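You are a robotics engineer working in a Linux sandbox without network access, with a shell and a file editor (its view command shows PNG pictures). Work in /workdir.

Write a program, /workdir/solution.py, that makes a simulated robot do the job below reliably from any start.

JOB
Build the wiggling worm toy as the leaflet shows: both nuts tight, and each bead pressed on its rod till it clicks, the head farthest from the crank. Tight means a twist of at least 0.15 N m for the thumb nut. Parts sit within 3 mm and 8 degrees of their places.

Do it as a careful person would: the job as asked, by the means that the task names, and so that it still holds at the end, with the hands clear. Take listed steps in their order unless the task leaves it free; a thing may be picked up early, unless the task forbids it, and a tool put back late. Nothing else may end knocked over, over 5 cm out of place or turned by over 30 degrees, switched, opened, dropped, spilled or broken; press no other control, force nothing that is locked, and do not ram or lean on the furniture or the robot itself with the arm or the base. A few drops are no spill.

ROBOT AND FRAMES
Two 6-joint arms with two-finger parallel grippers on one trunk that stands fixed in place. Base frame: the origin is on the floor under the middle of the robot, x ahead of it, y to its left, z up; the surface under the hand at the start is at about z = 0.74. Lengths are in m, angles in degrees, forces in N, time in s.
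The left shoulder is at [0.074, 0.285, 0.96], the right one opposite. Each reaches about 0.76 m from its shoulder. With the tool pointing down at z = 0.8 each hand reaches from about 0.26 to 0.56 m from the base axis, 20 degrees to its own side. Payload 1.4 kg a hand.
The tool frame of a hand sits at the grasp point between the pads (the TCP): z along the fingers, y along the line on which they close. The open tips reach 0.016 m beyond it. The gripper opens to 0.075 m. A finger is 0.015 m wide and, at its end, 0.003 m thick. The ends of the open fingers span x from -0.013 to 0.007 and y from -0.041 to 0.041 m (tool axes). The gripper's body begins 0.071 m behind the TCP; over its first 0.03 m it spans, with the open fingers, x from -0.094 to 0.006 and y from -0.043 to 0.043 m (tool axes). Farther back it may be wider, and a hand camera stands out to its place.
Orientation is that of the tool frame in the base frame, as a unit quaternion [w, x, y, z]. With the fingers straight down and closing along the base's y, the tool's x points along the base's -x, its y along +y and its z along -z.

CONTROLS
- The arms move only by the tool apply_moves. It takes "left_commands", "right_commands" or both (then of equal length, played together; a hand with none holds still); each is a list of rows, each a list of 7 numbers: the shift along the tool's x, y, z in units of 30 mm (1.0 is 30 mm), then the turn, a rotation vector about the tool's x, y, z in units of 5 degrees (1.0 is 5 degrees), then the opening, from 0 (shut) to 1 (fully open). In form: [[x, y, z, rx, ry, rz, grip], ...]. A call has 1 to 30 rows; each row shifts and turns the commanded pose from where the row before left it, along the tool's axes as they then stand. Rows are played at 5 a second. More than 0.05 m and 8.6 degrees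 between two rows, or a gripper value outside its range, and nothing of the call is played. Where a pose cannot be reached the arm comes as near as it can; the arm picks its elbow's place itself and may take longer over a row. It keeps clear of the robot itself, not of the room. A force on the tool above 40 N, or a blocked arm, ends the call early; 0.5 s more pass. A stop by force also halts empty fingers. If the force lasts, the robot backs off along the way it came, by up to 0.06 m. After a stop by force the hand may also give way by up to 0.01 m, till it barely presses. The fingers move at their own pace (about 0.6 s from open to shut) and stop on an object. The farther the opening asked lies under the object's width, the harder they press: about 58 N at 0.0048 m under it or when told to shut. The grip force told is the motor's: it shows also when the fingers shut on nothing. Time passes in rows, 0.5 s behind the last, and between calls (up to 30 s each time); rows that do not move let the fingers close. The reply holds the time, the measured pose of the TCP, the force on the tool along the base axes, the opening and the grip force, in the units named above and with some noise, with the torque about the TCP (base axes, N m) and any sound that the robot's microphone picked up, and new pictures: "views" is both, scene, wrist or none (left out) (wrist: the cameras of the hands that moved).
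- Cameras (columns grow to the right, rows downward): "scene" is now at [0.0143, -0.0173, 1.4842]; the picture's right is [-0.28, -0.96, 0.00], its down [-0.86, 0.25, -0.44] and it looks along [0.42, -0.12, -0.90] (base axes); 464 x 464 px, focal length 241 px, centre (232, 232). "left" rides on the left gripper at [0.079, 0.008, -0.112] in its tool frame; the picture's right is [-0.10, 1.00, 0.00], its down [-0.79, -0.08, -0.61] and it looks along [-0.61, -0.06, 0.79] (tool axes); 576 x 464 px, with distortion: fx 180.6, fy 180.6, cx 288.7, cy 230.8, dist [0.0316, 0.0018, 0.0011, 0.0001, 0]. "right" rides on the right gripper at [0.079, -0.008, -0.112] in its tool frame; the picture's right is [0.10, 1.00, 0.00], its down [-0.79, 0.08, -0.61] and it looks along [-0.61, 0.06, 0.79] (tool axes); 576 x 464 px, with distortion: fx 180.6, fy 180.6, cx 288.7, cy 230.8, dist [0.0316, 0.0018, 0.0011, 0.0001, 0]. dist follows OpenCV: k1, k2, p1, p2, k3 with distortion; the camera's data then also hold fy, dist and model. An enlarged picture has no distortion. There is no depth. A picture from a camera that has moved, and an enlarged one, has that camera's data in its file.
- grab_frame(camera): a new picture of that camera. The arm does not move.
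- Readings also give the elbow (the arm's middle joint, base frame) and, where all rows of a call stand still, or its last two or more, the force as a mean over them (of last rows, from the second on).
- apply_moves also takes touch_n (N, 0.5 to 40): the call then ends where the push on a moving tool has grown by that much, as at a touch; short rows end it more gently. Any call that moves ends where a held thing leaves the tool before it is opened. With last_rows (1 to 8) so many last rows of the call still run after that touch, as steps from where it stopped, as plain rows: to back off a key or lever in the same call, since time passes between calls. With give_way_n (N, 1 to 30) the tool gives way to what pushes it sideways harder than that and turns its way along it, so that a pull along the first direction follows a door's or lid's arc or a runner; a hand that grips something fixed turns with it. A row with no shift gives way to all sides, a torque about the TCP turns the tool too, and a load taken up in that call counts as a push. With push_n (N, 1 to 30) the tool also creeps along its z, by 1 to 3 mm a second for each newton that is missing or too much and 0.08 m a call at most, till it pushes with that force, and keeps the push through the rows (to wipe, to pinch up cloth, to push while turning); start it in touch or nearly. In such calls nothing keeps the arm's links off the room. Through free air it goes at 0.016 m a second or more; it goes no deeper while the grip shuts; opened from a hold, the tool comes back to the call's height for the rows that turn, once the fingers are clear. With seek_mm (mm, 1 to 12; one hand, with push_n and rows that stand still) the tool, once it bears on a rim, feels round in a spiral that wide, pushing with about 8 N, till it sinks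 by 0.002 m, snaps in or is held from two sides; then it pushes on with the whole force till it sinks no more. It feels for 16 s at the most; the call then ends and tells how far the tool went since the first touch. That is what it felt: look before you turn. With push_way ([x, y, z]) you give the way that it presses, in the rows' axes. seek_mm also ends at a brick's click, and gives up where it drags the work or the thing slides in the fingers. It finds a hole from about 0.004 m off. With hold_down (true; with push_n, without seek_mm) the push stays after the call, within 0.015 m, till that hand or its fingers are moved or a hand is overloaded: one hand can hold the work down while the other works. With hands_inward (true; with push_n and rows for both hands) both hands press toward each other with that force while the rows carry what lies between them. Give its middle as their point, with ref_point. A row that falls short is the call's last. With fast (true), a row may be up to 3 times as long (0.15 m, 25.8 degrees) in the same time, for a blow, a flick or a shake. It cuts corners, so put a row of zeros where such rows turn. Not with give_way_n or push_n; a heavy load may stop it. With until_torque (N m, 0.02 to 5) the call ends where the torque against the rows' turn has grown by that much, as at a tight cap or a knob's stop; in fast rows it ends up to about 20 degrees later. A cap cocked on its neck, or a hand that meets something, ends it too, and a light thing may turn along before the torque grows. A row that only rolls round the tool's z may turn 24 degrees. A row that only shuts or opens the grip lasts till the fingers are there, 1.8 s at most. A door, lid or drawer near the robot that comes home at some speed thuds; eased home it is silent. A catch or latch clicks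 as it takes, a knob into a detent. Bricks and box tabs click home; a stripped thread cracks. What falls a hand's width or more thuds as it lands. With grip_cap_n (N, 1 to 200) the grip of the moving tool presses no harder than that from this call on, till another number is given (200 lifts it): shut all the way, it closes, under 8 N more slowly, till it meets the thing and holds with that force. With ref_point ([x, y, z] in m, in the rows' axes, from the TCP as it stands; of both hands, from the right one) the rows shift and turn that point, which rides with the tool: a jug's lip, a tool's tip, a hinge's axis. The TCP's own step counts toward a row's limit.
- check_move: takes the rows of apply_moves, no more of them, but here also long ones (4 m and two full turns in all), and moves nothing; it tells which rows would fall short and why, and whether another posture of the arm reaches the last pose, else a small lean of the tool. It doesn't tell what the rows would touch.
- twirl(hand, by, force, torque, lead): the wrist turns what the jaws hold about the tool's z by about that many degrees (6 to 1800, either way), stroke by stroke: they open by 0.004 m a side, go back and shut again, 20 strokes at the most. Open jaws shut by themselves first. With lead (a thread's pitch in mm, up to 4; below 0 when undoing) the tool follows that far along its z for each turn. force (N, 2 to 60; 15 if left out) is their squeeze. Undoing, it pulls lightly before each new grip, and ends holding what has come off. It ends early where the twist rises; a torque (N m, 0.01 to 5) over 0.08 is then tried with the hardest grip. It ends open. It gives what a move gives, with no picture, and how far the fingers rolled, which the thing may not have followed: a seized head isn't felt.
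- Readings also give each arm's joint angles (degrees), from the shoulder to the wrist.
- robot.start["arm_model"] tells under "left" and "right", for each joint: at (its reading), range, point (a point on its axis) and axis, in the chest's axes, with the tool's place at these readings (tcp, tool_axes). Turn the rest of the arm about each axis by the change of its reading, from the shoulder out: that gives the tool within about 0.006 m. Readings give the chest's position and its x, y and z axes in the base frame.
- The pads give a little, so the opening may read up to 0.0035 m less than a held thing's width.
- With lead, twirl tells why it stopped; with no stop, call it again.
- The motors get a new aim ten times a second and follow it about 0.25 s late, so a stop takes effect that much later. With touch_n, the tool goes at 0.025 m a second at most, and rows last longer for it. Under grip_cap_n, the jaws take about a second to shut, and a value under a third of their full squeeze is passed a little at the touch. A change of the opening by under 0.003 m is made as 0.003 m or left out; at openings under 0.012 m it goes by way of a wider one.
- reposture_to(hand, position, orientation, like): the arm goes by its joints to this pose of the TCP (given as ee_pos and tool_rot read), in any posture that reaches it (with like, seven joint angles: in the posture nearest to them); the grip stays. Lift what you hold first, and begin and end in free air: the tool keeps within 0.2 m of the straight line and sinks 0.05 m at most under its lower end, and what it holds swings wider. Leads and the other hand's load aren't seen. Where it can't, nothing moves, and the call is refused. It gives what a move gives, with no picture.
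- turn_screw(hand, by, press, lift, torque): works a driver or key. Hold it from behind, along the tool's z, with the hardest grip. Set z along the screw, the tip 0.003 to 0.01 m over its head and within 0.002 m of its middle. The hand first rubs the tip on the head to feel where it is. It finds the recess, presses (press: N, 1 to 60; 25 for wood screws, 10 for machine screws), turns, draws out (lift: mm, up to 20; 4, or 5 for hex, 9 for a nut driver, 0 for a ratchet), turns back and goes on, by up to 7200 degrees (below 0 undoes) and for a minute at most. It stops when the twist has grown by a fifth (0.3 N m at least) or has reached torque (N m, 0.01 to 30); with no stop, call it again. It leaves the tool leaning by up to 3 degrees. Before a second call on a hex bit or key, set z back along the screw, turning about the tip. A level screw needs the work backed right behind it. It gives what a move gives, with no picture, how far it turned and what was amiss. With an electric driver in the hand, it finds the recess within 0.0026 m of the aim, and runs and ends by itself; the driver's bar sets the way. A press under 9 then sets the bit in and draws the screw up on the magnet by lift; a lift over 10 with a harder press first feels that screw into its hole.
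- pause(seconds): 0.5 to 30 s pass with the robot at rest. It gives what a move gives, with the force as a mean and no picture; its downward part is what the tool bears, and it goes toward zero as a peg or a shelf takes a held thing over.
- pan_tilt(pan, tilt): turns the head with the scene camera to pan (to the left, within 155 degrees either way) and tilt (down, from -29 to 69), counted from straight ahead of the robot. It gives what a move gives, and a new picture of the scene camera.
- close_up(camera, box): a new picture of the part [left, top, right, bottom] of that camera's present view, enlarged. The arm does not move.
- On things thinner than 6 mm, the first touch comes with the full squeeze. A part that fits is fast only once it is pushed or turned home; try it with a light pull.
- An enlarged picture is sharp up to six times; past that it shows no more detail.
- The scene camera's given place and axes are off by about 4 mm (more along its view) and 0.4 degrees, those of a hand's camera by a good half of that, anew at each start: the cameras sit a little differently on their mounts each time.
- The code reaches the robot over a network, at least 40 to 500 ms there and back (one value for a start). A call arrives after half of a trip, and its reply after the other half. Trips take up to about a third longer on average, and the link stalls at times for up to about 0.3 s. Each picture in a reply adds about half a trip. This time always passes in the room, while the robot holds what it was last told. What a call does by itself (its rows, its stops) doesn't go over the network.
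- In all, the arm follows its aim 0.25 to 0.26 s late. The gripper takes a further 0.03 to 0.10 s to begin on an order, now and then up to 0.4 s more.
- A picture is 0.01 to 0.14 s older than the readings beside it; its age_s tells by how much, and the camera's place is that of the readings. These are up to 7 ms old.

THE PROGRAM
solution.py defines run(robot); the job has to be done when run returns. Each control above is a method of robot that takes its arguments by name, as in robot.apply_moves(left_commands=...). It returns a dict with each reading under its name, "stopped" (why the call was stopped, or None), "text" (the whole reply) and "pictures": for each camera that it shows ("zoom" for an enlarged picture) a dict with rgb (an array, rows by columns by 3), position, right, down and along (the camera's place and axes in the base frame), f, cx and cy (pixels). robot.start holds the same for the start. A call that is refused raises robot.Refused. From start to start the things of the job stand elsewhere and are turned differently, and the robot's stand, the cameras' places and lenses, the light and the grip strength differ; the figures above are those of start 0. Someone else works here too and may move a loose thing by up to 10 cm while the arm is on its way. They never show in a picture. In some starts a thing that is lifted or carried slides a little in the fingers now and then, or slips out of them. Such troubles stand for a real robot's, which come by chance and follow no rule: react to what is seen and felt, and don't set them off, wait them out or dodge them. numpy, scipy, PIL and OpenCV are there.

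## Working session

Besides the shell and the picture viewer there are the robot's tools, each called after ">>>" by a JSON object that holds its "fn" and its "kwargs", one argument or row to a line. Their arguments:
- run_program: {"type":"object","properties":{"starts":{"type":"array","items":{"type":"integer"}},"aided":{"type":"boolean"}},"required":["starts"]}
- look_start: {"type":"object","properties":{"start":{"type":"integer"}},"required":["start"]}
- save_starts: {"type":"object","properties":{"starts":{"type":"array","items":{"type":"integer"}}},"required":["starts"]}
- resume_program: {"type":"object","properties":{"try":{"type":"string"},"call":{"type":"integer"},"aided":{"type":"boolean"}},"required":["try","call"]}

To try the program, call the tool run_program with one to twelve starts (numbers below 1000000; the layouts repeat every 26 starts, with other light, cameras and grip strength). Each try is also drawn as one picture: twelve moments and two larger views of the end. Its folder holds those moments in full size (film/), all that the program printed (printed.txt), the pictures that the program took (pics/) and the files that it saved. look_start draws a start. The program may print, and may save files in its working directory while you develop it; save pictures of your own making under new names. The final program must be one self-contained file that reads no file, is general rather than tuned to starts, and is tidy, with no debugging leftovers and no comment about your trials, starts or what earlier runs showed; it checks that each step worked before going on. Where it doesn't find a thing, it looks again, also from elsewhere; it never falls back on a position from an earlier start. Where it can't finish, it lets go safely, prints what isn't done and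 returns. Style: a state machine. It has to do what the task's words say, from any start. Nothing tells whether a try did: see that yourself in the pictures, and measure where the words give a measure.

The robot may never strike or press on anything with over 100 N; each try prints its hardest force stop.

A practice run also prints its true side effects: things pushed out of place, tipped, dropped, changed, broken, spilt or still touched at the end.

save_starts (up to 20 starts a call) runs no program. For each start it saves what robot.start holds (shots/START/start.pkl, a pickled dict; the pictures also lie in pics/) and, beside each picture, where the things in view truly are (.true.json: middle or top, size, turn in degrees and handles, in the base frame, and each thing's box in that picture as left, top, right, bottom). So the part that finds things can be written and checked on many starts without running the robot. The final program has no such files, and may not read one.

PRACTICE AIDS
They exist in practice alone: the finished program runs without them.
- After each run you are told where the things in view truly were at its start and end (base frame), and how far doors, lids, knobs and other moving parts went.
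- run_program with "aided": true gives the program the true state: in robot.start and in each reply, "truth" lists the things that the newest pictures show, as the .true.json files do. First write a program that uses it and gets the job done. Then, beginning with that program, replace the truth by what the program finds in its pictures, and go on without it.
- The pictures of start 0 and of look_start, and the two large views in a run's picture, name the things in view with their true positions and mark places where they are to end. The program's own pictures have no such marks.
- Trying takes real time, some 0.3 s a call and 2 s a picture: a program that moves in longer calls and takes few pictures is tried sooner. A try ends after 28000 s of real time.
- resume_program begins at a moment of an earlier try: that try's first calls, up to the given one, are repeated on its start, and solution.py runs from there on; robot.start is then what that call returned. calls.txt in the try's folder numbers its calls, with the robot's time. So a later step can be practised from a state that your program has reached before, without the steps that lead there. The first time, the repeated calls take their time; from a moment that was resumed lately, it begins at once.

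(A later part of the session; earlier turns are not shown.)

```bash
cd /workdir && cat src/kit.py src/plan.py
```

```text
# ---------------------------------------------------------------- the kit
# The toy's axes: origin on the mat under the camshaft's middle, x from the card's slots to the back,
# y away from the crank, z up.
def mm(*a):
    return np.array(a, float) / 1000


def mirrored(lo, hi):
    return [(lo, hi), (vec(lo[0], -hi[1], lo[2]), vec(hi[0], -lo[1], hi[2]))]


BASE = (mm(-45, -162, 0), mm(40, 162, 14))
POSTS = mirrored(mm(-24, 134, 14), mm(24, 158, 73.8))
SLOTS = mirrored(mm(-39, 110, 14), mm(-25, 133, 35.7))
ROD_Y = list(mm(*range(105, -106, -30)))
SHAFT_Z, CAM_R, CAM_HALF, CAM_THROW = 0.044, 0.016, 0.007, 0.006
CAMSHAFT = [(mm(-20, -112, 32), mm(20, 112, 54)), (mm(-12, -112, 24), mm(12, 112, 64))]
CRANK = (mm(-24, -192, 20), mm(24, -158, 72))
RACK = (mm(-107, 203, 0), mm(77, 283, 22))
RACK_HOLES = [mm(x, y, 0) for x in (-90, -40, 10, 60) for y in (219, 267)]
HOLDER = (mm(91, -70, 0), mm(109, 70, 14))
MAT = (mm(-195.4, -332.4, -30), mm(290, 307.6, 0))
TABLE = (mm(-225, -620, -60), mm(450, 600, -9))
LEAFLET = (Pose(turn(EY, 30), mm(129, -12.4, 0)), mm(0, -211, -30), mm(50, 211, 310))
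TRUNK = [(mm(-150, -440, 813), mm(167, 440, 852))] + mirrored(mm(0, 245, 850), mm(115, 355, 1000))  # base frame
STUDS = mirrored(mm(-3, 143, 74), mm(3, 149, 107))
STUD_Y, STUD_TOP = (0.146, -0.146), 0.107
BAR_HALF = mm(16, 160, 9)
BAR_TOP = 0.092
CARD_START, CARD_HOME = mm(100, 0, 3), mm(-32, 0, 14)
CARD_HEIGHT, TOOTH = 0.043, 0.0252
NUT_R, NUT_HALF, LEAD = 0.013, 0.0065, 0.001
ROD_R, ROD_HALF = 0.004, 0.0425
BEAD_R, BEAD_FLAT, BEAD_SEAT = 0.014, 0.0125, 0.004
BEAD_RESTS = (0, 80, 116)  # tilts at which a bead lies still
BEADS = ("grey", "blue", "head")
ROUND_KINDS = ("nut",) + BEADS
STEPS = ([("card", 0), ("bar", 0), ("nut", 0), ("nut", 1)] + [("rod", i) for i in range(7, -1, -1)]
         + [("grey", i) for i in (1, 3, 5, 7)] + [("blue", i) for i in (2, 4, 6)] + [("head", 0)])
THICKNESS = {"card": 0.003, "bar": 0.018, "nut": 0.025, "rod": 2 * ROD_R, **{kind: 2 * BEAD_R for kind in BEADS}}
FRAME_BOXES = [BASE] + POSTS + SLOTS
TOY_BOXES = FRAME_BOXES + CAMSHAFT + [CRANK]


def cam_middles(phase):
    a = np.radians(phase + 60 * np.arange(8))
    return np.c_[CAM_THROW * np.sin(a), ROD_Y, SHAFT_Z + CAM_THROW * np.cos(a)]


def hue_test(low, high, sat, val=0.1):
    return lambda v: ((v.hue - low) % 360 < high - low) & (v.sat > sat) & (v.val > val)


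COLOURS = {
    "cam": hue_test(12, 32, 0.68, 0.35),
    "nut": hue_test(-20, 11, 0.38),
    "bar": hue_test(5, 36, 0.3, 0.08),
    "rod": hue_test(18, 52, 0.2, 0.2),
    "card": hue_test(90, 138, 0.38),
    "blue": hue_test(190, 235, 0.42),
    "head": hue_test(36, 64, 0.6, 0.2),
    "grey": lambda v: (v.sat < 0.34) & (v.val > 0.12) & ~v.mat_mask(),
}


class Prism:
    """Outline of an anticlockwise polygon drawn out along z, with round holes (x, y, radius)."""

    def __init__(self, corners, half, step, holes=(), frame=Pose()):
        self.frame, self.half = frame, half
        self.corners = np.c_[np.array(corners), np.zeros(len(corners))]
        self.normals = np.cross(np.roll(self.corners, -1, 0) - self.corners, EZ)
        rows, tags = [], []
        for i, (a, b) in enumerate(zip(self.corners, np.roll(self.corners, -1, 0))):
            for face in (-1, 0, 1):
                up = half * EZ
                rows.append(edge(a + face * up, b + face * up, step) if face else edge(a - up, a + up, step))
                tags += [(i, face)] * len(rows[-1])
        for x, y, r in holes:
            for face in (-1, 1):
                rows.append(ring(vec(x, y, face * half), EZ, r, 16))
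                tags += [(-1, face)] * 16
        self.rows = placed(frame, np.vstack(rows))
        self.side, self.face = np.array(tags).T

    def __call__(self, eye):
        eye = self.frame.inv() @ eye
        shown = np.sum((eye - self.corners) * self.normals, 1) > 0
        rim = (self.face * eye[2] > self.half) | (shown[self.side] & (self.side >= 0))
        return self.rows, np.where(self.face == 0, shown[self.side] != shown[self.side - 1], rim)


def rod_outline(eye):
    ends = [ring(s * (ROD_HALF - 0.00065) * EZ, EZ, ROD_R - 0.0001, 16) for s in (-1, 1)]
    rows = np.vstack([flanks(-0.041 * EZ, 0.041 * EZ, ROD_R, eye, 30)] + ends)
    outer = (rows[:, :2] @ eye[:2]) * (eye[2] - rows[:, 2]) * rows[:, 2] < 0
    return rows, outer | (np.arange(len(rows)) < 60)


def bead_outline(eye):
    rows = ball_outline(np.zeros(3), BEAD_R, eye)
    return rows, np.ones(len(rows), bool)


def frame_outline(eye):
    rows = [box_edges(*box, (10, 50 if box is BASE else 6, 5)) for box in FRAME_BOXES]
    rows += [flanks(vec(0, y, 0.076), vec(0, y, STUD_TOP), 0.003, eye, 8) for y in STUD_Y]
    return np.vstack(rows), np.ones(sum(map(len, rows)), bool)


OUTLINES = {
    "card": Prism([(-0.126, 0.004), (-0.122, 0), (0.122, 0), (0.126, 0.004)]
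                  + [(0.126 - k * TOOTH / 2, 0.028 if k % 2 else CARD_HEIGHT) for k in range(21)],
                  0.0015, 0.005, frame=Pose(np.c_[EY, EZ, EX])),
    "bar": Prism([BAR_HALF[:2] * s for s in ((1, 1), (-1, 1), (-1, -1), (1, -1))], BAR_HALF[2], 0.004,
                 [(0, y, 0.00405) for y in ROD_Y] + [(0, y, 0.0032) for y in STUD_Y]),
    "nut": Prism(ring(np.zeros(3), EZ, NUT_R, 12)[:, :2], NUT_HALF, 0.003, [(0, 0, 0.0032)]),
    "rod": rod_outline, "grey": bead_outline, "blue": bead_outline, "head": bead_outline, "frame": frame_outline,
}

# By what share along its axes a part may look larger or smaller than it is.
SWELL = {"nut": vec(0.007, 0.007, 0.014), "rod": vec(0.03, 0.03, 0), **{kind: vec(0.012, 0.012, 0.012) for kind in BEADS}}
SCREENS = {"bar": (-BAR_HALF, BAR_HALF), "card": (mm(-1.5, -126, 0), mm(1.5, 126, 40))}
# Each part as a rounded box: middle, half sizes, radius.
BULK = {
    "card": (mm(0, 0, 21.5), mm(0, 124.5, 20), 0.0015), "bar": (mm(0, 0, 0), BAR_HALF - 0.003, 0.003),
    "nut": (mm(0, 0, 0), mm(6, 6, 0), 0.0065), "rod": (mm(0, 0, 0), mm(0, 0, 38.5), ROD_R),
    **{kind: (mm(0, 0, 0), mm(0, 0, 0), BEAD_R) for kind in BEADS},
}


class Part:
    """A part, where it was last seen, and the place on the toy that it has been fitted to."""

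    def __init__(self, kind, pose, place=None):
        self.kind, self.pose, self.place = kind, pose, place
        self.maybe_tipped, self.hole_seen, self.bad_grips = kind in BEADS, False, []

    def balls(self):
        """Balls (x, y, z, radius) that stand for the part, in its own axes."""
        middle, half, radius = BULK[self.kind]
        steps = [np.linspace(-h, h, 2 + int(h / 0.006)) if h else [0.0] for h in half]
        points = np.stack(np.meshgrid(*steps), -1).reshape(-1, 3) + middle
        return np.c_[points, np.full(len(points), radius)]


def moved_balls(pose, balls):
    middles = pose @ balls[:, :3]
    return np.concatenate([middles, np.broadcast_to(balls[:, 3:], middles[..., :1].shape)], -1)


class Room:
    """What a hand must keep clear of, by a margin: boxes (pose, low corner, high corner) and parts."""

    def __init__(self, boxes=(), parts=(), margin=0.0):
        self.margin = margin
        boxes = [(Pose(), *box) for box in TRUNK] + list(boxes)
        self.solids = [(pose.R, pose @ ((lo + hi) / 2), (hi - lo) / 2, 0.0) for pose, lo, hi in boxes]
        self.solids += [(part.pose.R, part.pose @ BULK[part.kind][0], *BULK[part.kind][1:]) for part in parts]

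    def clearance(self, balls, enough=0.02):
        """For each set of balls its least gap to the room."""
        def gaps(points, R, middle, half, radius):
            d = np.abs(R.T @ points.reshape(-1, 3).T - (middle @ R)[:, None]) - half[:, None]
            outside = np.sqrt(np.sum(np.maximum(d, 0) ** 2, 0))
            return (outside + np.minimum(d.max(0), 0) - radius).reshape(points.shape[:-1])

        points, radii = balls[..., :3], balls[..., 3] + self.margin
        least = np.full(len(balls), enough)
        low, high = points.min(0, initial=9), points.max(0, initial=-9)
        middles, spreads = (low + high) / 2, np.linalg.norm(high - low, axis=1) / 2 + radii.max(0, initial=0)
        for solid in self.solids:
            near = gaps(middles, *solid) < spreads + enough
            if near.any():
                least = np.minimum(least, (gaps(points[:, near], *solid) - radii[:, near]).min(1))
        return least


# ---------------------------------------------------------------- choosing a grip
Grips = collections.namedtuple("Grips", "tools in_hand width costs")
Plan = collections.namedtuple("Plan", "arm tool in_hand width goal is_home cost")
ROUND = [turn(EZ, a) for a in range(0, 360, 15)]
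LIFT = 0.032
STRADDLE = 0.016  # opening of the fingertips that press on a bead
STAND_OFF = {"card": 0.012, "bar": 0.012, "nut": 0.012, "rod": 0.012, **{kind: 0.022 for kind in BEADS}}


def backed(tool, height):
    """A hand's pose drawn upward along the faces of its pads."""
    return tool.shifted(height * unit(EZ - tool.R[2, 1] * tool.R[:, 1]))


def holds(part):
    """Where a part may be pinched, in its own axes: thickness, and a list of (point, closing line, cost)."""
    up = part.pose.R[2]
    if part.kind == "card":
        return 0.003, [(vec(0, k * TOOTH, 0.026), s * EX, 0.4 * abs(k)) for k in range(-2, 3) for s in (1, -1)]
    if part.kind == "bar":
        way = EX if abs(up[2]) > abs(up[0]) else EZ
        return 2 * BAR_HALF @ way, [(0.015 * k * EY, s * way, 0.5 * abs(k)) for k in range(-2, 3) for s in (1, -1)]
    if part.kind == "nut":
        return 0.025, [(0 * EZ, R[:, 0], 0.0) for R in ROUND[1::2]]
    if part.kind == "rod" and abs(up[2]) > 0.9:
        return 2 * ROD_R, [(0.025 * np.sign(up[2]) * EZ, R[:, 0], 0.0) for R in ROUND]
    if part.kind == "rod":
        return 2 * ROD_R, [(z * EZ, s * unit(np.cross(up, EZ)), 0.0) for z in mm(20, -20) for s in (1, -1)]
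    ways = [(part.pose.R.T @ R @ turn(EY, lean)[:, 0], abs(lean) / 15) for R in ROUND for lean in (0, 10, -10, 20, -20)]
    return 2 * BEAD_R, [(0 * EZ, way, cost + abs(way[2])) for way, cost in ways if abs(way[2]) < 0.65]


def grips(bench, part):
    """All poses of a hand that take a part; the fingertips stay just off the mat."""
    width, places = holds(part)
    pitches = np.arange(-32, 70, 6)
    pitched = stacked(Pose(turn(EY, -pitch)) @ Pose(None, -PAD) for pitch in pitches)
    leans = {"card": (0, 5, 10, 15, 20, -5, -10, -15, -20), "bar": (0, 6, -6)}.get(part.kind, (0,))
    level, gripped, costs = [], [], []
    for (point, way, cost), lean in itertools.product(places, leans):
        pose = part.pose @ Pose().turned(turn(EY, lean), mm(0, 0, 5))
        y = pose.R @ way
        if abs(y[2]) < 0.6:
            z = unit(y[2] * y - EZ)
            level.append(Pose(np.c_[np.cross(y, z), y, z], pose @ point))
            gripped.append(pose)
            costs.append(cost + abs(lean) / 5)
    i, k = np.indices((len(level), len(pitches))).reshape(2, -1)
    tools = stacked(level)[i] @ pitched[k]
    tips = tools @ [(x, s * (width / 2 + 0.005), z) for x, _, z in FINGER_FACE for s in (1, -1)]
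    rise = np.max(bench.floor_under(tips, -0.003) - tips[..., 2] + 0.0015, 1, initial=0)
    tools, keep = tools.shifted(np.outer(rise, EZ)), rise < 0.0065
    costs = np.array(costs)[i] + ((pitches[k] - 22) / 35) ** 2
    for R in part.bad_grips:
        costs += 2 * np.exp(-4 * np.sum((tools.R - R) ** 2, (1, 2)))
    return Grips(tools[keep], (tools.inv() @ stacked(gripped)[i])[keep], width, costs[keep])


def easiest(arm, room, tools, costs, width, rise, to_beat=np.inf):
    """Cost and index of the easiest of many poses of a hand, each of which has a cost of its own."""
    bounds, best = costs + (arm.strain(tools) + arm.strain(tools.shifted(rise * EZ))) / 2, (to_beat, None)
    order = np.argsort(bounds)
    for first in range(0, len(order), 300):
        some = order[first:first + 300]
        if bounds[some[0]] >= best[0]:
            break
        totals = costs[some] + arm.effort(room, tools[some], width, rise)
        if totals.min() < best[0]:
            best = totals.min(), some[np.argmin(totals)]
    return best


def best_way_home(arm, room, bench, part, place, options, to_beat=np.inf):
    """The easiest pair of a grip and a pose in which a part is right at its place, or None."""
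    home, entry = bench.home(part.kind, place)
    spins = ROUND[:1] if part.kind in ("card", "bar") else ROUND
    if part.kind in ("nut", "rod", "bar") and part.pose.R[2, 2] < 0.6:
        spins = spins + [R @ DOWN for R in spins]
    goals = home @ stacked(map(Pose, spins))
    i, k = np.nonzero(np.isfinite(options.costs[:, None] + np.zeros(len(spins))))
    tools = goals[k] @ options.in_hand.inv()[i]
    costs = options.costs[i] + (tools.R[:, 2, 1] / 0.25) ** 2 + 10 * np.maximum(tools.R[:, 2, 2] + 0.45, 0)
    cost, n = easiest(arm, room, tools, costs, options.width + 0.003, entry + STAND_OFF[part.kind], to_beat)
    if n is None:
        return None
    return Plan(arm, options.tools[i[n]], options.in_hand[i[n]], options.width, goals[k[n]], True, cost)


def arm_grips(arm, room, options):
    return options._replace(costs=options.costs + arm.effort(room, options.tools, options.width + 0.012, LIFT))


def best_plan(arms, bench, part, place, *gone):
    """The easiest way to take a part and bring it to its place, or None."""
    room, options, best = bench.room(part, *gone), grips(bench, part), None
    for arm in arms:
        to_beat = best.cost if best else np.inf
        best = best_way_home(arm, room, bench, part, place, arm_grips(arm, room, options), to_beat) or best
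    return best


def pinch(point, yaw, pitch, pad=PAD):
    """Pose of a hand whose pads are at a point."""
    return Pose(tool_axes(yaw, pitch), point) @ Pose(None, -pad)


class Stroke(collections.namedtuple("Stroke", "arm pitch low high")):
    """The yaws between which an arm can turn something about the vertical."""

    def pose(self, point, yaw):
        return pinch(point, yaw, self.pitch)

    def sweep(self, point, start, end, **options):
        yaws = np.linspace(start, end, int(abs(end - start) / 8.1) + 2)[1:]
        return self.arm.follow([self.arm.angles(self.pose(point, yaw)) for yaw in yaws], **options)


def best_stroke(arms, room, point, width, span):
    """How to turn something at a point about the vertical, by a span (degrees) at a time if there is room."""
    yaws, best = np.arange(-270, 271, 10), (np.inf, None)
    for arm, pitch in itertools.product(arms, range(4, 65, 6)):
        efforts = arm.effort(room, stacked(pinch(point, yaw, pitch) for yaw in yaws), width, LIFT)
        for n in range(2, int(span / 10) + 3):
            worst = np.lib.stride_tricks.sliding_window_view(efforts, n + 1).max(1)
            cost, i = worst.min() + ((pitch - 22) / 35) ** 2 + max(span - 10 * n, 0) / 15, np.argmin(worst)
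            if cost < best[0]:
                best = cost, Stroke(arm, pitch, yaws[i], yaws[i + n])
    return best[1]


def best_pose(arms, room, tools, costs, width, rise):
    """The arm and the pose, out of many with their costs, that is easiest to get to; or two Nones."""
    best = (np.inf, None, None)
    for arm in arms:
        swings = np.linalg.norm(tools.R - arm.tool.R, axis=(1, 2))
        way = 3 * np.linalg.norm(tools.p - arm.tool.p, axis=1) + 0.4 * swings
        cost, n = easiest(arm, room, tools, costs + way, width, rise, best[0])
        best = best if n is None else (cost, arm, tools[n])
    return best[1:]


def all_round(point, best_pitch, pad=PAD):
    """Poses of a hand from all sides of a point, and costs for their being steeper or flatter than is best."""
    yaws, pitches = np.reshape(np.meshgrid(range(0, 360, 15), range(-14, 65, 6)), (2, -1))
    return stacked(pinch(point, *way, pad) for way in zip(yaws, pitches)), ((pitches - best_pitch) / 25) ** 2


def free_spots(arms, bench, part, place):
    """Free spots of the mat for a round part, and how hard it is to get it from each to its place."""
    spots = bench.site @ stacked(Pose(None, mm(x, y, 0)) for x in range(-155, 86, 60) for y in range(-290, 161, 50))
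    berth = np.vstack([np.c_[ring(0.012 * EZ, EZ, r, 12)[:, :3], [0.01] * 12] for r in (0.012, 0.032)])
    spots = spots[bench.room(part).clearance(moved_balls(spots, berth)) > 0.001]
    spots = spots.shifted((NUT_HALF if part.kind == "nut" else BEAD_FLAT) * EZ)
    plans = [best_plan(arms, bench, Part(part.kind, spot), place, part) for spot in spots]
    return spots.p, vec(*(plan.cost if plan else 10 for plan in plans))


def best_rest(arms, bench, part, place):
    """The easiest way to move a round part to a spot from where it is handy for its place, or None.
    A bead that can't be stood up in one go is left on its side, where the hand has room to tip it further."""
    room, options, best = bench.room(part), grips(bench, part), None
    points, onward = free_spots(arms, bench, part, place)
    points, onward, tipped = np.repeat(points, len(ROUND), 0), np.repeat(onward, len(ROUND)), angle(part.pose.R[:, 2], EZ)
    stable = vec(*(tilt for tilt in BEAD_RESTS if tilt <= max(tipped - 20, 0)))

    def at_spots(pitch):
        R = np.resize(ROUND, (len(points), 3, 3)) @ tool_axes(0, pitch)
        return Pose(R, np.maximum(points, (-9, -9, MAT_Z + 0.011))) @ Pose(None, -PAD)

    for arm in arms:
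        taking, costs, width = arm_grips(arm, room, options).costs, onward, options.width + 0.012
        if tipped > 100:
            costs = np.minimum(sum(arm.effort(room, at_spots(pitch), width, LIFT) for pitch in (-26, 44)), 10)
        for pitch in range(-32, 57, 4):
            cost, n = easiest(arm, room, at_spots(pitch), costs, width, LIFT)
            if n is None:
                continue
            R = at_spots(pitch).R[n] @ options.in_hand.R
            tilts = np.degrees(np.arccos(np.clip(R[:, 2, 2:], -1, 1)))
            totals = cost + taking + np.min(((tilts - stable) / 7) ** 2 + stable / 8, 1)
            i = np.argmin(totals)
            if totals[i] < (best.cost if best else np.inf):
                goal = Pose(R[i], points[n] + 0.001 * (tilts[i] > 5) * EZ)
                best = Plan(arm, options.tools[i], options.in_hand[i], options.width, goal, False, totals[i])
    return best
```

```bash
cd /workdir && cat src/find.py src/dev.py
```

```text
# ---------------------------------------------------------------- finding things
ROUGH = mm(6, 4, 3, 2, 1.2, 0.7, 0.5)
FINE = mm(2.5, 1.5, 0.8, 0.4)
WIDE = np.r_[ROUGH[:3], FINE]


def blobs(mask, least):
    """Middles (pixels) of a mask's patches of at least so many pixels."""
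    _, _, stats, middles = cv2.connectedComponentsWithStats(mask.astype(np.uint8))
    return middles[1:][stats[1:, cv2.CC_STAT_AREA] >= least]


def mat_region(view):
    """Mask of all that lies within the mat's outline."""
    mask = grow(shrink(view.mat_mask(), 1), 5).astype(np.uint8)
    contours = cv2.findContours(mask, cv2.RETR_EXTERNAL, cv2.CHAIN_APPROX_SIMPLE)[0]
    region = np.zeros_like(mask)
    if contours:
        cv2.fillConvexPoly(region, cv2.convexHull(max(contours, key=cv2.contourArea)), 1)
    return region > 0


def rough_toy(view):
    """The toy's pose from its row of orange cams and its red crank, or None."""
    region = mat_region(view)
    cams = view.on_level(blobs(shrink(COLOURS["cam"](view) & region, 1), 20), MAT_Z + 0.046)
    if len(cams) < 8:
        return None
    near = [np.sort(np.linalg.norm(cams - c, axis=1))[1] < 0.04 for c in cams]
    cams = cams[near, :2]
    if len(cams) < 7:
        return None
    middle = vec(*cams.mean(0), MAT_Z)
    along = np.r_[np.linalg.svd(cams - cams.mean(0))[2][0], 0]
    red = view.on_level(blobs(COLOURS["nut"](view) & region, 15), MAT_Z + 0.062)
    if not len(red):
        return None
    along *= min((1, -1), key=lambda s: np.linalg.norm((red - middle + 0.18 * s * along)[:, :2], axis=1).min())
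    return Pose(np.c_[np.cross(along, EZ), along, EZ], middle)


def find_mat(views, near):
    """A crossing of the mat's grid close to a point, with the grid's direction."""
    points, ways = [], []
    for view in views:
        uv, n, _ = grid_points(view)
        points.append(view.on_level(uv, MAT_Z))
        ways.append(view.on_level(uv + n[:, ::-1] * (1, -1), MAT_Z) - points[-1])
    points, ways = np.vstack(points) - near, np.vstack(ways)
    yaw = np.degrees(np.angle(np.exp(4j * np.arctan2(ways[:, 1], ways[:, 0])).sum())) / 4

    def waves(a):
        return np.exp(2j * np.pi * (points @ turn(EZ, a))[:, :2] / GRID).sum(0)

    yaw = max(yaw + np.arange(-3, 3, 0.05), key=lambda a: np.abs(waves(a)).sum())
    return Pose(turn(EZ, yaw), near) @ Pose(None, np.r_[np.angle(waves(yaw)) * GRID / (2 * np.pi), 0])


class Bench:
    """What is known of the work: the toy, the site where it first stood on the mat, and the parts."""

    def __init__(self, site):
        self.site, self.toy, self.phase, self.parts = site, site, 0.0, []
        self.empty_spots = []  # where a part seemed to be, but a close look showed none

    def room(self, *without, margin=0.0):
        boxes = [(self.toy, *box) for box in TOY_BOXES + STUDS]
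        boxes += [(self.site, *box) for box in (RACK, HOLDER, MAT, TABLE)] + [(self.site @ LEAFLET[0], *LEAFLET[1:])]
        return Room(boxes, [part for part in self.parts if part not in without], margin)

    def fitted(self, kind, place):
        return next((part for part in self.parts if (part.kind, part.place) == (kind, place)), None)

    def loose(self, kind):
        return [part for part in self.parts if part.kind == kind and part.place is None]

    def missing(self):
        """The kinds of which fewer parts are known than the toy needs."""
        return list(collections.Counter(kind for kind, _ in STEPS) - collections.Counter(part.kind for part in self.parts))

    def is_ready(self, part):
        """Whether a loose part can go straight to its place. A bead has to stand on its flat, on the mat."""
        standing = part.pose.R[2, 2] > 0.99 and self.floor_under(part.pose.p, 0.003) == MAT_Z
        return part.kind not in BEADS or (standing and not part.maybe_tipped)

    def home(self, kind, place):
        """Where a part belongs, and how far above that it first meets what takes it."""
        if kind in BEADS:
            top = self.fitted("rod", place).pose @ (ROD_HALF * EZ)
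            return Pose(self.toy.R, top - BEAD_SEAT * EZ), BEAD_FLAT + BEAD_SEAT
        if kind == "rod":
            x, y, z = cam_middles(self.phase)[place]
            z += np.sqrt(CAM_R ** 2 - max(abs(x) - 0.003, 0) ** 2)
            point, entry = vec(0, y, z + ROD_HALF), BAR_TOP - z
        elif kind == "nut":
            point, entry = vec(0, STUD_Y[place], BAR_TOP + NUT_HALF), STUD_TOP - BAR_TOP
        elif kind == "bar":
            point, entry = (BAR_TOP - BAR_HALF[2]) * EZ, STUD_TOP - POSTS[0][1][2]
        else:
            point, entry = CARD_HOME, SLOTS[0][1][2] - CARD_HOME[2]
        return self.toy @ Pose(None, point), entry

    def is_home(self, part, proud=0.0):
        """Whether a fitted part is at its place, or stands at most so far proud of it. A bead sways with its rod."""
        off = self.home(part.kind, part.place)[0].inv() @ part.pose
        log("   placed", part.kind, part.place, off.p * 1e3, angle(off.R[:, 2], EZ))  # DEV
        aside = 0.008 if part.kind in BEADS else 0.0035
        return norm(off.p[:2]) < aside and -0.0035 < off.p[2] < proud + 0.0035 and angle(off.R[:, 2], EZ) < 8

    def floor_under(self, point, inset=0.0):
        """Height of the mat or the table under a point."""
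        p = (self.site.inv() @ point)[..., :2]
        return np.where(np.all((p > MAT[0][:2] + inset) & (p < MAT[1][:2] - inset), -1), MAT_Z, TABLE_Z)

    def in_sight(self, view, points, own=None, boxes=TOY_BOXES):
        """Which points neither the kit nor the robot hide in a view. They may belong to a part of their own."""
        others = [part for part in self.parts
                  if not (own and part.kind == own.kind and (part.kind in SCREENS or part.pose.gap(own.pose)[0] < 0.02))]
        screens = [(own.pose if own and own.kind == "frame" else self.toy, boxes), (self.site, [RACK, HOLDER, MAT]),
                   (self.site @ LEAFLET[0], [LEAFLET[1:]])]
        screens += [(part.pose, [SCREENS[part.kind]]) for part in others if part.kind in SCREENS]
        seen = view.sample(view.project(points), view.blocked) < 0.5
        for pose, solids in screens:
            back = pose.inv()
            seen &= ~behind(back @ points, back @ view.pose.p, solids)
        for part in others:
            if part.kind in BEADS and (own or part.place is not None):
                seen &= ~behind_ball(points, view.pose.p, part.pose.p, BEAD_R)
        return seen

    def fit(self, views, kind, pose, reaches, shift=0.004, tilt=4.0, axes=np.eye(3), pivot=None):
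        """Pose of a part near a guess, which is good to shift (m) and tilt (degrees) along each of the axes."""
        sigma = np.r_[np.broadcast_to(shift, 3), np.radians(np.broadcast_to(tilt, 3)) * (kind not in BEADS), kind in SWELL]
        free = np.eye(7)[:, sigma > 0]

        def at(x):
            return pose.turned(rot(axes @ free[3:6] @ x), pivot).shifted(axes @ free[:3] @ x)

        def shape(x, view):
            now = at(x)
            rows, seen = OUTLINES[kind](now.inv() @ view.pose.p)
            return placed(now, rows * np.r_[1 + SWELL.get(kind, 0 * EZ) * (free[6] @ x), 1, 1, 1]), seen

        def sight(x, view, points):
            return self.in_sight(view, points, Part(kind, at(x)))

        def colour(view):
            return COLOURS[kind](view) | (kind in BEADS and COLOURS["grey"](view) | (view.val < 0.14))

        fit = Fit(views, shape, np.zeros(free.shape[1]), sigma @ free, reaches, colour if kind in COLOURS else None, sight)
        fit.pose = at(fit.x)
        return fit

    def move_toy(self, pose):
        shift, self.toy = pose @ self.toy.inv(), pose
        for part in self.parts:
            if part.place is not None:
                part.pose = shift @ part.pose

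    def track_toy(self, views, toy=None):
        """Follows the toy, which is light and slides, from where it was or from a new guess: by its bar once
        that is on, else by its frame. Tells whether the views show it."""
        bar = self.fitted("bar", 0)
        kind, on_toy = ("bar", self.toy.inv() @ bar.pose) if bar else ("frame", Pose())
        pose = (toy or self.toy) @ on_toy

        def fit_from(guess, reaches):
            return self.fit(views, kind, guess, reaches, mm(4, 4, 0), (0, 0, 1.5))

        fit = fit_from(pose, FINE)
        if fit.share < 0.55:
            guesses = [pose @ Pose(turn(EZ, yaw), mm(x, y, 0)) for x, y, yaw in
                       ((0, 0, 0), (8, 0, 0), (-8, 0, 0), (0, 8, 0), (0, -8, 0), (0, 0, 3), (0, 0, -3))]
            other = max((fit_from(guess, WIDE) for guess in guesses), key=lambda f: f.share)
            fit = other if other.share > fit.share + 0.05 else fit
        log("   toy", kind, (pose.inv() @ fit.pose).p[:2] * 1e3, np.degrees(rotvec(pose.R.T @ fit.pose.R)[2]), fit.share, fit.count)  # DEV
        dbg("toy", views, fit, toy=self.toy, pose=fit.pose)  # DEV
        if fit.share > 0.4 and fit.count > 40:
            self.move_toy(fit.pose @ on_toy.inv())
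            return True
        return False

    def track_cams(self, views):
        """Follows the camshaft, which turns under a hard push on a rod, and what rides on it."""
        def shape(x, view):
            eye = self.toy.inv() @ view.pose.p
            rows = np.vstack([flanks(c - CAM_HALF * EY, c + CAM_HALF * EY, CAM_R, eye, 6) for c in cam_middles(x[0])])
            return placed(self.toy, rows), np.ones(len(rows), bool)

        def sight(_, view, points):
            return self.in_sight(view, points, boxes=FRAME_BOXES)

        fit = max((Fit(views, shape, [self.phase + d], [20], FINE, COLOURS["cam"], sight) for d in range(0, 360, 40)),
                  key=lambda f: f.count * f.share)
        log("   cams", wrap(fit.x[0]), fit.share, fit.count, fit.error)  # DEV
        if fit.share > 0.4 and fit.count > 15:
            before = [self.home("rod", i)[0].p for i in range(8)]
            self.phase = wrap(fit.x[0])
            for part in self.parts:
                if part.place is not None and part.kind in BEADS + ("rod",):
                    part.pose = part.pose.shifted(self.home("rod", part.place)[0].p - before[part.place])
        return fit  # DEV

    def round_spots(self, view, kind, near=None, radius=0.0):
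        """Places where something round of the kind's size and colour seems to lie, best first."""
        size, height = (NUT_R, NUT_HALF) if kind == "nut" else (BEAD_R, BEAD_FLAT)
        x, y = np.meshgrid(np.arange(-0.23, 0.32, 0.003), np.arange(-0.56, 0.45, 0.003))
        X = self.site @ np.c_[x.ravel(), y.ravel(), np.zeros(x.size)]
        if near is not None:
            X = X[np.linalg.norm((X - near)[:, :2], axis=1) < radius]
        X[:, 2] = self.floor_under(X, -0.006) + height
        mask = COLOURS[kind](view).astype(np.float32)
        X = X[view.inside(view.project(X), 5) & (view.scale(X) * size > 7)]
        X = X[view.sample(view.project(X), cv2.blur(mask, (15, 15))) > 0.4]
        X = X[self.in_sight(view, X + 0.004 * EZ)]
        u = np.cross(X - view.pose.p, view.pose.R[:, 1])
        v = np.cross(X - view.pose.p, u)
        u, v = (size * a / np.linalg.norm(a, axis=1, keepdims=True) for a in (u, v))
        a = np.arange(16)[:, None] * np.pi / 8
        uv = view.project(X)
        spokes = (view.project(X + u) - uv)[:, None] * np.cos(a) + (view.project(X + v) - uv)[:, None] * np.sin(a)
        core, inner, outer = (uv[:, None] + k * spokes for k in (0.45, 0.78, 1.22))
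        fill = (view.sample(core, mask).mean(1) + view.sample(inner, mask).mean(1)) / 2
        step = np.linalg.norm(np.sqrt(view.sample(inner) + 4) - np.sqrt(view.sample(outer) + 4), axis=2)
        rim = np.minimum(step / 1.6, 1).mean(1)
        spots = []
        for i in np.argsort(-(fill + rim - 0.5 * view.sample(outer, mask).mean(1))):
            if fill[i] > 0.68 and rim[i] > 0.7 and all(norm(X[i] - s) > 0.018 for s in spots):
                spots.append(X[i])
        return spots[:10]

    def resting_tilts(self, point, reach, tilt):
        """Ways for a flat part to lie at a point: level, or leaning over an edge of the mat."""
        p = self.site.inv() @ point
        ways = [np.eye(3)]
        for out, gap in ((-EX, p[0] - MAT[0][0]), (-EY, p[1] - MAT[0][1]), (EY, MAT[1][1] - p[1])):
            if abs(gap) < reach:
                ways.append(turn(np.cross(EZ, self.site.R @ out), tilt))
        return ways

    def find_round(self, views, kind, near=None, radius=0.0):
        """Fits of the loose nuts, or beads of a kind, that the views show."""
        found = []
        for view in views:
            for spot in self.round_spots(view, kind, near, radius):
                if any(norm(spot - f.pose.p) < 0.02 for f in found):
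                    continue
                guesses = [Pose(None, spot)]
                if kind == "nut":
                    edgewise = view.on_level(view.project(spot), MAT_Z + 0.0035)
                    guesses += [Pose(R, edgewise) for R in self.resting_tilts(spot, 0.02, 32)[1:]]
                shift = mm(5, 5, 2 if kind == "nut" else 0)
                fit = max((self.fit(views, kind, g, ROUGH[1:], shift, (5, 5, 15)) for g in guesses), key=lambda f: f.share)
                if fit.share > 0.6 and fit.count > 35 and all(norm(fit.pose.p - f.pose.p) > 0.02 for f in found):
                    found.append(fit)
        return found

    def find_bar(self, views):
        """Fits of the loose guide bar, found by its row of holes."""
        holes = []
        for view in views:
            size = 2 * int(0.008 * view.scale(self.site.p)) + 1
            around = cv2.morphologyEx(view.val, cv2.MORPH_CLOSE, np.ones((size, size), np.uint8))
            brown = (COLOURS["bar"](view) & (view.val > 0.6 * around)).astype(np.float32)
            for X in view.on_level(blobs(view.val < 0.55 * around, size ** 2 / 14), MAT_Z + 2 * BAR_HALF[2]):
                rim = view.project(ring(X, EZ, 0.009, 16)[:, :3])
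                if view.inside(rim).all() and view.sample(rim, brown).mean() > 0.9:
                    if all(norm(X - h) > 0.008 for h in holes):
                        holes.append(X)
        pattern, best = np.array(ROD_Y + list(STUD_Y)), (6.5, None)
        for a, b in itertools.combinations(holes, 2):
            for y in pattern if norm(b - a) > 0.11 else ():
                gaps = np.linalg.norm((a + np.outer(pattern - y, unit(b - a)))[:, None] - np.array(holes), axis=2)
                score = tukey(gaps.min(1), 0.008).sum()
                best = max(best, (score, (a - y * unit(b - a), unit(b - a))), key=lambda c: c[0])
        if best[1] is None:
            return []
        top, along = best[1]
        along *= np.sign(along @ self.site.R[:, 1])
        level = np.c_[np.cross(along, EZ), along, EZ]
        guesses = []
        for R in self.resting_tilts(top, 0.025, 22):
            for drop in (0, 0.004, 0.009):
                p = views[0].on_level(views[0].project(top), top[2] - drop)
                guesses.append(Pose(R @ level, p - BAR_HALF[2] * R[:, 2]))
        fit = max((self.fit(views, "bar", g, ROUGH[2:]) for g in guesses), key=lambda f: f.share)
        return [fit] if fit.share > 0.5 else []

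    def find(self, views, kind, near, radius):
        """Fits of the loose parts of a kind that the views show."""
        if kind == "bar":
            return self.find_bar(views)
        if kind == "card":
            fits = [self.fit(views, kind, self.site @ Pose(None, CARD_START), ROUGH[2:], mm(1, 4, 0.3), (0, 4, 0.5))]
        elif kind == "rod":
            fits = [self.fit(views, kind, self.site @ Pose(None, hole + ROD_HALF * EZ), FINE, mm(1, 1, 0), (1, 1, 0))
                    for hole in RACK_HOLES]
        else:
            return self.find_round(views, kind, near, radius)
        log("   find", kind, vec(*(f.share for f in fits)))  # DEV
        return [fit for fit in fits if fit.share > 0.35]

    def update(self, views, kinds, near=None, radius=0.0):
        """Adds the loose parts that the views show and that aren't known yet."""
        for kind in kinds:
            for fit in self.find(views, kind, near, radius):
                if all(norm(p - fit.pose.p) > 0.015 for p in [part.pose.p for part in self.parts] + self.empty_spots):
                    self.parts.append(Part(kind, fit.pose))

    def confirm(self, views, part):
        """Corrects a part's pose by the views. Tells whether they show it where it was thought to be."""
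        loose, pivot, guesses = part.place is None, None, [part.pose]
        shift, tilt = mm(4, 4, 1) if loose else mm(2, 2, 2), (3, 3, 2)
        if part.kind == "nut":
            tilt = (3, 3, 15) if loose else (0, 0, 10)
        elif part.kind in BEADS and loose:
            shift = mm(4, 4, 0)
        elif part.kind == "rod" and part.pose.R[2, 2] > 0.9:
            shift, tilt, pivot = mm(1.5, 1.5, 0.3), (3, 3, 0), part.pose @ mm(0, 0, -30)
            if not loose:
                shift, pivot = mm(0.4, 0.4, 0.3), self.toy @ vec(0, ROD_Y[part.place], BAR_TOP - BAR_HALF[2])
                guesses = [self.home("rod", part.place)[0].turned(turn(axis, 2), pivot) for axis in (EX, EY, -EX, -EY)]
        fit = max((self.fit(views, part.kind, guess, reaches, shift, tilt, pivot=pivot)
                   for guess in guesses for reaches in (FINE, WIDE)), key=lambda f: f.share)
        log("   seen", part.kind, (fit.pose.p - part.pose.p) * 1e3, np.degrees(rotvec(fit.pose.R @ part.pose.R.T)), fit.share, fit.count, "sw", fit.x[-1])  # DEV
        dbg(("loose_" if loose else "fitted_") + part.kind, views, fit, pose=fit.pose, toy=self.toy)  # DEV
        if fit.share < 0.42:
            return False
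        part.pose = fit.pose
        return True


import os, pickle, sys, time
np.set_printoptions(precision=2, suppress=True, linewidth=200, legacy="1.25")
_LOG = {"f": None, "n": 0, "calls": 0, "t": 0.0, "truth": None}


def log(*a):
    a = [round(float(x), 3) if isinstance(x, (float, np.floating)) else x for x in a]
    print(f"[{_LOG['calls']} {_LOG['t']:.0f}]", *a, file=_LOG["f"] or sys.stdout, flush=True)


class Spy:
    def __init__(self, robot):
        self._r = robot
        _LOG["f"] = open("log.txt", "w")
        _LOG["truth"] = robot.start.get("truth")
        os.makedirs("dbg", exist_ok=True)

    def __getattr__(self, name):
        f = getattr(self._r, name)
        if name in ("start", "Refused"):
            return f

        def call(**kw):
            r = f(**kw)
            _LOG["calls"] += 1
            _LOG["t"] = r.get("t", _LOG["t"])
            if r.get("truth"):
                _LOG["truth"] = r["truth"]
            known = ("t:", "stops so far", "left_", "right_", "chest", "head pan", "left joints", "right joints")
            extra = [l for l in r["text"].splitlines() if not l.startswith(known)]
            if extra and name not in ("close_up", "pan_tilt", "grab_frame"):
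                log("   TEXT", " | ".join(extra)[:400])
            return r
        return call


def dbg(tag, views, fit=None, pts=None, **extra):
    """Saves views (with poses) for offline work."""
    views = views if isinstance(views, (list, tuple)) else [views]
    if _LOG["f"] is None:
        return
    out = []
    for v in views:
        marks = None
        if fit is not None and getattr(fit, "count", 0):
            k = 0
            for w, rows, found in fit.marks:
                if w is v:
                    marks = (found, fit.good[k:k + len(rows)])
                k += len(rows)
        out.append(dict(jpg=cv2.imencode(".jpg", v.rgb[..., ::-1], [cv2.IMWRITE_JPEG_QUALITY, 96, cv2.IMWRITE_JPEG_SAMPLING_FACTOR, cv2.IMWRITE_JPEG_SAMPLING_FACTOR_444])[1], f=v.f, c=v.c, R=v.pose.R, p=v.pose.p,
                        blocked=np.packbits(v.blocked > 0.5), marks=marks, pts=pts))
    extra = {k: (v.R, v.p) if isinstance(v, Pose) else v for k, v in extra.items()}
    pickle.dump((out, extra), open(f"dbg/{_LOG['calls']:04d}_{tag}.pkl", "wb"))


def truth_near(p):
    T = _LOG["truth"]
    if not T:
        return None
    t = min(T, key=lambda t: norm(np.array(t["centre"]) - p))
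    return t["name"], (np.array(t["centre"]) - p) * 1e3, {k: v for k, v in t.items() if k in ("yaw", "tilt", "turn")}


RESUME, ONLY, STOP_AT = None, None, None


def _module():
    import types
    m = types.ModuleType(__name__)
    m.__dict__.update(globals())
    sys.modules[__name__] = m


def dev_hook(job, state):
    if state is State.CHOOSE:
        _module()

        class P(pickle.Pickler):
            def persistent_id(self, o):
                return "robot" if isinstance(o, Spy) else "refused" if o is job.troubles[2] else "big" if isinstance(o, np.ndarray) and o.size > 1e5 else None
        os.makedirs("ck", exist_ok=True)
        P(open(f"ck/{_LOG['calls']}.pkl", "wb")).dump(job)
        if job.todo and job.todo[0] == STOP_AT:
            state = State.GIVE_UP
    if os.path.exists("/workdir/STOP") or os.path.exists("STOP"):
        raise SystemExit
    log(state.name, job.todo[:1] if state is State.CHOOSE else "")
    return state


def dev_run(robot):
    robot = Spy(robot)
    if RESUME:
        _module()

        class U(pickle.Unpickler):
            def persistent_load(self, i):
                return robot if i == "robot" else robot.Refused if i == "refused" else None
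        _LOG["calls"] = RESUME[1]
        job = U(open(f"/workdir/runs/{RESUME[0]}/ck/{RESUME[1]}.pkl", "rb")).load()
    else:
        job = Job(robot)
    if ONLY:
        job.todo = [s for s in job.todo if ONLY(*s)]
    job.run(State.CHOOSE if RESUME else State.SURVEY)
    log("END", job.todo, "cpu", time.process_time())
    return True
```

```bash
cd /workdir && cat src/kin.py; cat tools/lg tools/v.py; ls runs | tail -14
```

```text
import collections
import enum
import itertools

import cv2
import numpy as np
from scipy.spatial.transform import Rotation

# ---------------------------------------------------------------- geometry
EX, EY, EZ = np.eye(3)
DOWN = np.diag([-1.0, 1.0, -1.0])


def vec(*a):
    return np.array(a, float)


def norm(v):
    return float(np.linalg.norm(v))


def unit(v):
    return np.asarray(v, float) / max(norm(v), 1e-12)


def rot(v):
    """Rotation matrix of a rotation vector in radians."""
    return cv2.Rodrigues(np.asarray(v, float).reshape(3, 1))[0]


def turn(axis, degrees):
    return rot(unit(axis) * np.radians(degrees))


def rotvec(R):
    return Rotation.from_matrix(R).as_rotvec()


def angle(a, b):
    return float(np.degrees(np.arccos(np.clip(unit(a) @ unit(b), -1, 1))))


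def swing(a, b):
    """The shortest rotation that takes direction a to direction b."""
    n = np.cross(unit(a), unit(b))
    return turn(n, angle(a, b)) if norm(n) > 1e-9 else np.eye(3)


def wrap(degrees, period=360.0):
    return (degrees + period / 2) % period - period / 2


class Pose:
    """A rigid transform, or an array of them."""

    def __init__(self, R=None, p=(0, 0, 0)):
        self.R = np.eye(3) if R is None else np.array(R, float)
        self.p = np.array(p, float)

    def __matmul__(self, other):
        if isinstance(other, Pose):
            R = self.R @ other.R
            return Pose(1.5 * R - 0.5 * R @ R.swapaxes(-1, -2) @ R, (self.R @ other.p[..., None])[..., 0] + self.p)
        other = np.asarray(other, float)
        return other @ self.R.swapaxes(-1, -2) + (self.p if other.ndim == 1 else self.p[..., None, :])

    def __getitem__(self, index):
        return Pose(self.R[index], self.p[index])

    def inv(self):
        back = self.R.swapaxes(-1, -2)
        return Pose(back, -(back @ self.p[..., None])[..., 0])

    def shifted(self, d):
        return Pose(self.R, self.p + d)

    def turned(self, R, about=None):
        about = self.p if about is None else about
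        return Pose(R @ self.R, about + R @ (self.p - about))

    def towards(self, other, s):
        return Pose(rot(s * rotvec(other.R @ self.R.T)) @ self.R, self.p + s * (other.p - self.p))

    def gap(self, other):
        """Distance (m) and angle (degrees) to another pose."""
        return norm(other.p - self.p), np.degrees(norm(rotvec(other.R @ self.R.T)))


def stacked(poses):
    poses = list(poses)
    return Pose(np.reshape([pose.R for pose in poses], (-1, 3, 3)), np.reshape([pose.p for pose in poses], (-1, 3)))


def heading(pose):
    """By how many degrees a pose is turned about the vertical."""
    return float(np.degrees(np.arctan2(pose.R[1, 0], pose.R[0, 0])))


def tool_axes(yaw, pitch):
    """Fingers down, pitched about the closing line, then turned about the vertical."""
    return turn(EZ, yaw) @ turn(EY, -pitch) @ DOWN


# ---------------------------------------------------------------- kinematics
class Chain:
    """One arm's joints; angles are in degrees, without the robot's idle third reading."""
    UPPER, FORE, DROP, OUT = 0.264, vec(0.245, 0, 0.060), 0.074, 0.020
    TOOL = vec(0.044, 0, 0.1663)
    LOW = vec(-148, -20, 24, -88, 2, -118)
    HIGH = vec(173, 118, 175, 88, 178, 118)
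    ZERO = vec(0, 0, 90, 90, 90, 0)

    def __init__(self, side):
        self.sign = -1.0 if side == "left" else 1.0
        self.base = vec(0.06, -0.3 * self.sign, 0.96)
        self.axes = [self.sign * EZ, EY, EY, EY, -self.sign * EX, -self.sign * EZ]
        self.links = [self.OUT * EX, self.UPPER * EZ, self.FORE, -self.DROP * EZ, 0 * EZ, DOWN @ self.TOOL]

    def joints(self, q):
        """Points and axes of the joints, and the tool's pose."""
        R, p, points, axes = np.eye(3), self.base, [], []
        for axis, link, a in zip(self.axes, self.links, np.radians(q - self.ZERO)):
            points.append(p)
            axes.append(R @ axis)
            R = R @ rot(axis * a)
            p = p + R @ link
        return np.array(points), np.array(axes), Pose(R @ DOWN, p)

    def pose(self, q):
        return self.joints(q)[2]

    def jacobian(self, q):
        points, axes, tool = self.joints(q)
        return np.vstack([np.cross(axes, tool.p - points).T, axes.T])

    def solve(self, T):
        """Joint angles for a pose, and by how much (m) the arm is short of full stretch."""
        x, y, z = (T.p - T.R @ self.TOOL - self.base).T
        a1 = np.arctan2(y, x)
        hand = (T.R @ DOWN).T
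        ahead, left = (np.cos(a) * hand[:, 0] + np.sin(a) * hand[:, 1] for a in (a1, a1 + np.pi / 2))
        pitch = np.arctan2(ahead[2], hand[2, 2])
        a5, a6 = -np.arcsin(np.clip(left[2], -1, 1)), np.arctan2(left[0], left[1])
        r, z = np.hypot(x, y) - self.OUT + self.DROP * np.sin(pitch), z + self.DROP * np.cos(pitch)
        d, fore = np.hypot(r, z), norm(self.FORE)
        bend = np.arccos(np.clip((d * d - self.UPPER ** 2 - fore ** 2) / (2 * self.UPPER * fore), -1, 1))
        a2 = np.arctan2(r, z) - np.arctan2(fore * np.sin(bend), self.UPPER + fore * np.cos(bend))
        a3 = bend - np.arctan2(self.FORE[0], self.FORE[2])
        s = self.sign
        return np.degrees([s * a1, a2, a3, pitch - a2 - a3, -s * a5, -s * a6]).T + self.ZERO, self.UPPER + fore - d

    def forearm(self, q):
        """Balls (x, y, z, radius) that fill the lower half of the forearm."""
        a1, a2, a3 = np.radians(q - self.ZERO).T[:3]
        slant, balls = a2 + a3 + np.arctan2(self.FORE[0], self.FORE[2]), []
        for length in norm(self.FORE) * vec(1, 0.8, 0.6):
            r = self.OUT + self.UPPER * np.sin(a2) + length * np.sin(slant)
            z = self.UPPER * np.cos(a2) + length * np.cos(slant)
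            balls.append(np.stack([r * np.cos(a1), self.sign * r * np.sin(a1), z, 0 * z + 0.042], -1))
        return np.stack(balls, -2) + np.r_[self.base, 0]
#!/bin/bash
# lg run [grep -v pattern]
grep -vE "${2:- look }" /workdir/runs/$1/log.txt | sed 's/  */ /g; s/\[ /[/g; s/ \]/]/g' | cut -c1-${3:-220}
import sys,glob,pickle
sys.path.insert(0,'/workdir/tools')
from lib import *
from d import mont,draw
def views(run,pat):
    f=sorted(glob.glob(f'/workdir/runs/{run}/dbg/*{pat}*.pkl'))[0]
    V,extra=pickle.load(open(f,'rb')); out=[]
    for v in V:
        im=cv2.imdecode(v['jpg'],1)[...,::-1].copy()
        w=View(dict(rgb=im,f=v['f'],cx=v['c'][0]+.5,cy=v['c'][1]+.5,right=v['R'][:,0],down=v['R'][:,1],along=v['R'][:,2],position=v['p']))
        w.blocked=np.unpackbits(v['blocked'])[:w.h*w.w].reshape(w.h,w.w).astype(np.float32); out.append(w)
    return out,{k:Pose(*v) if isinstance(v,tuple) else v for k,v in extra.items()}
from d import load
import json
SITES=pickle.load(open('/workdir/tools/sites.pkl','rb'))
def survey(s):
    out=[]
    for d in load(f'007_start{s}'):
        if d['tag'] in('finger',''): continue
        v=View(d); v.pose=Pose(*d['pose']); v.tag=d['tag']; out.append(v)
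    return out
def truth(s):
    T={}
    for f in glob.glob(f'/workdir/shots/{s}/pics/*.true.json'):
        J=json.load(open(f)); J=J if isinstance(J,list) else J.get('things',J)
        for t in J: T[t['name'],tuple(t['centre'])]=t
    return list(T.values())
def fake_arms():
    A=[]
    for side in('left','right'):
        a=Arm.__new__(Arm); a.side=side; a.chain=Chain(side); a.errors=np.zeros(19); a.q=vec(0,10,100,60,90,0); A.append(a)
    return A
def describe(p):
    if not p: return '-'
    G=p.goal@p.in_hand.inv(); f=lambda T:np.degrees(np.arcsin(-T.R[2,0]))
    return f"{p.arm.side[0]}{p.cost:.1f}/{f(G):.0f}"+(f"l{np.degrees(np.arcsin(abs(p.tool.R[2,1]))):.0f}" if abs(p.tool.R[2,1])>.03 else '')
import lib
def ck(run,n):
    class U(pickle.Unpickler):
        def persistent_load(s,i): return None
        def find_class(s,m,n): return getattr(lib,n) if hasattr(lib,n) and not m.startswith(('numpy','collections','builtins')) else super().find_class(m,n)
    return U(open(f'/workdir/runs/{run}/ck/{n}.pkl','rb')).load()
import os
def allviews(run,pat):
    out=[]
    for f in sorted(glob.glob(f'/workdir/runs/{run}/dbg/*{pat}*.pkl')):
        V,e=views(run,os.path.basename(f)[:-4]); V[0].c0=e['pose'].p; V[0].toy=e['toy']; out.append(V[0])
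    return out
025_start51
026_start12
027_start52
027_start54
027_start56
027_start58
027_start60
027_start61
027_start65
027_start66
027_start69
027_start70
027_start73
027_start77
```

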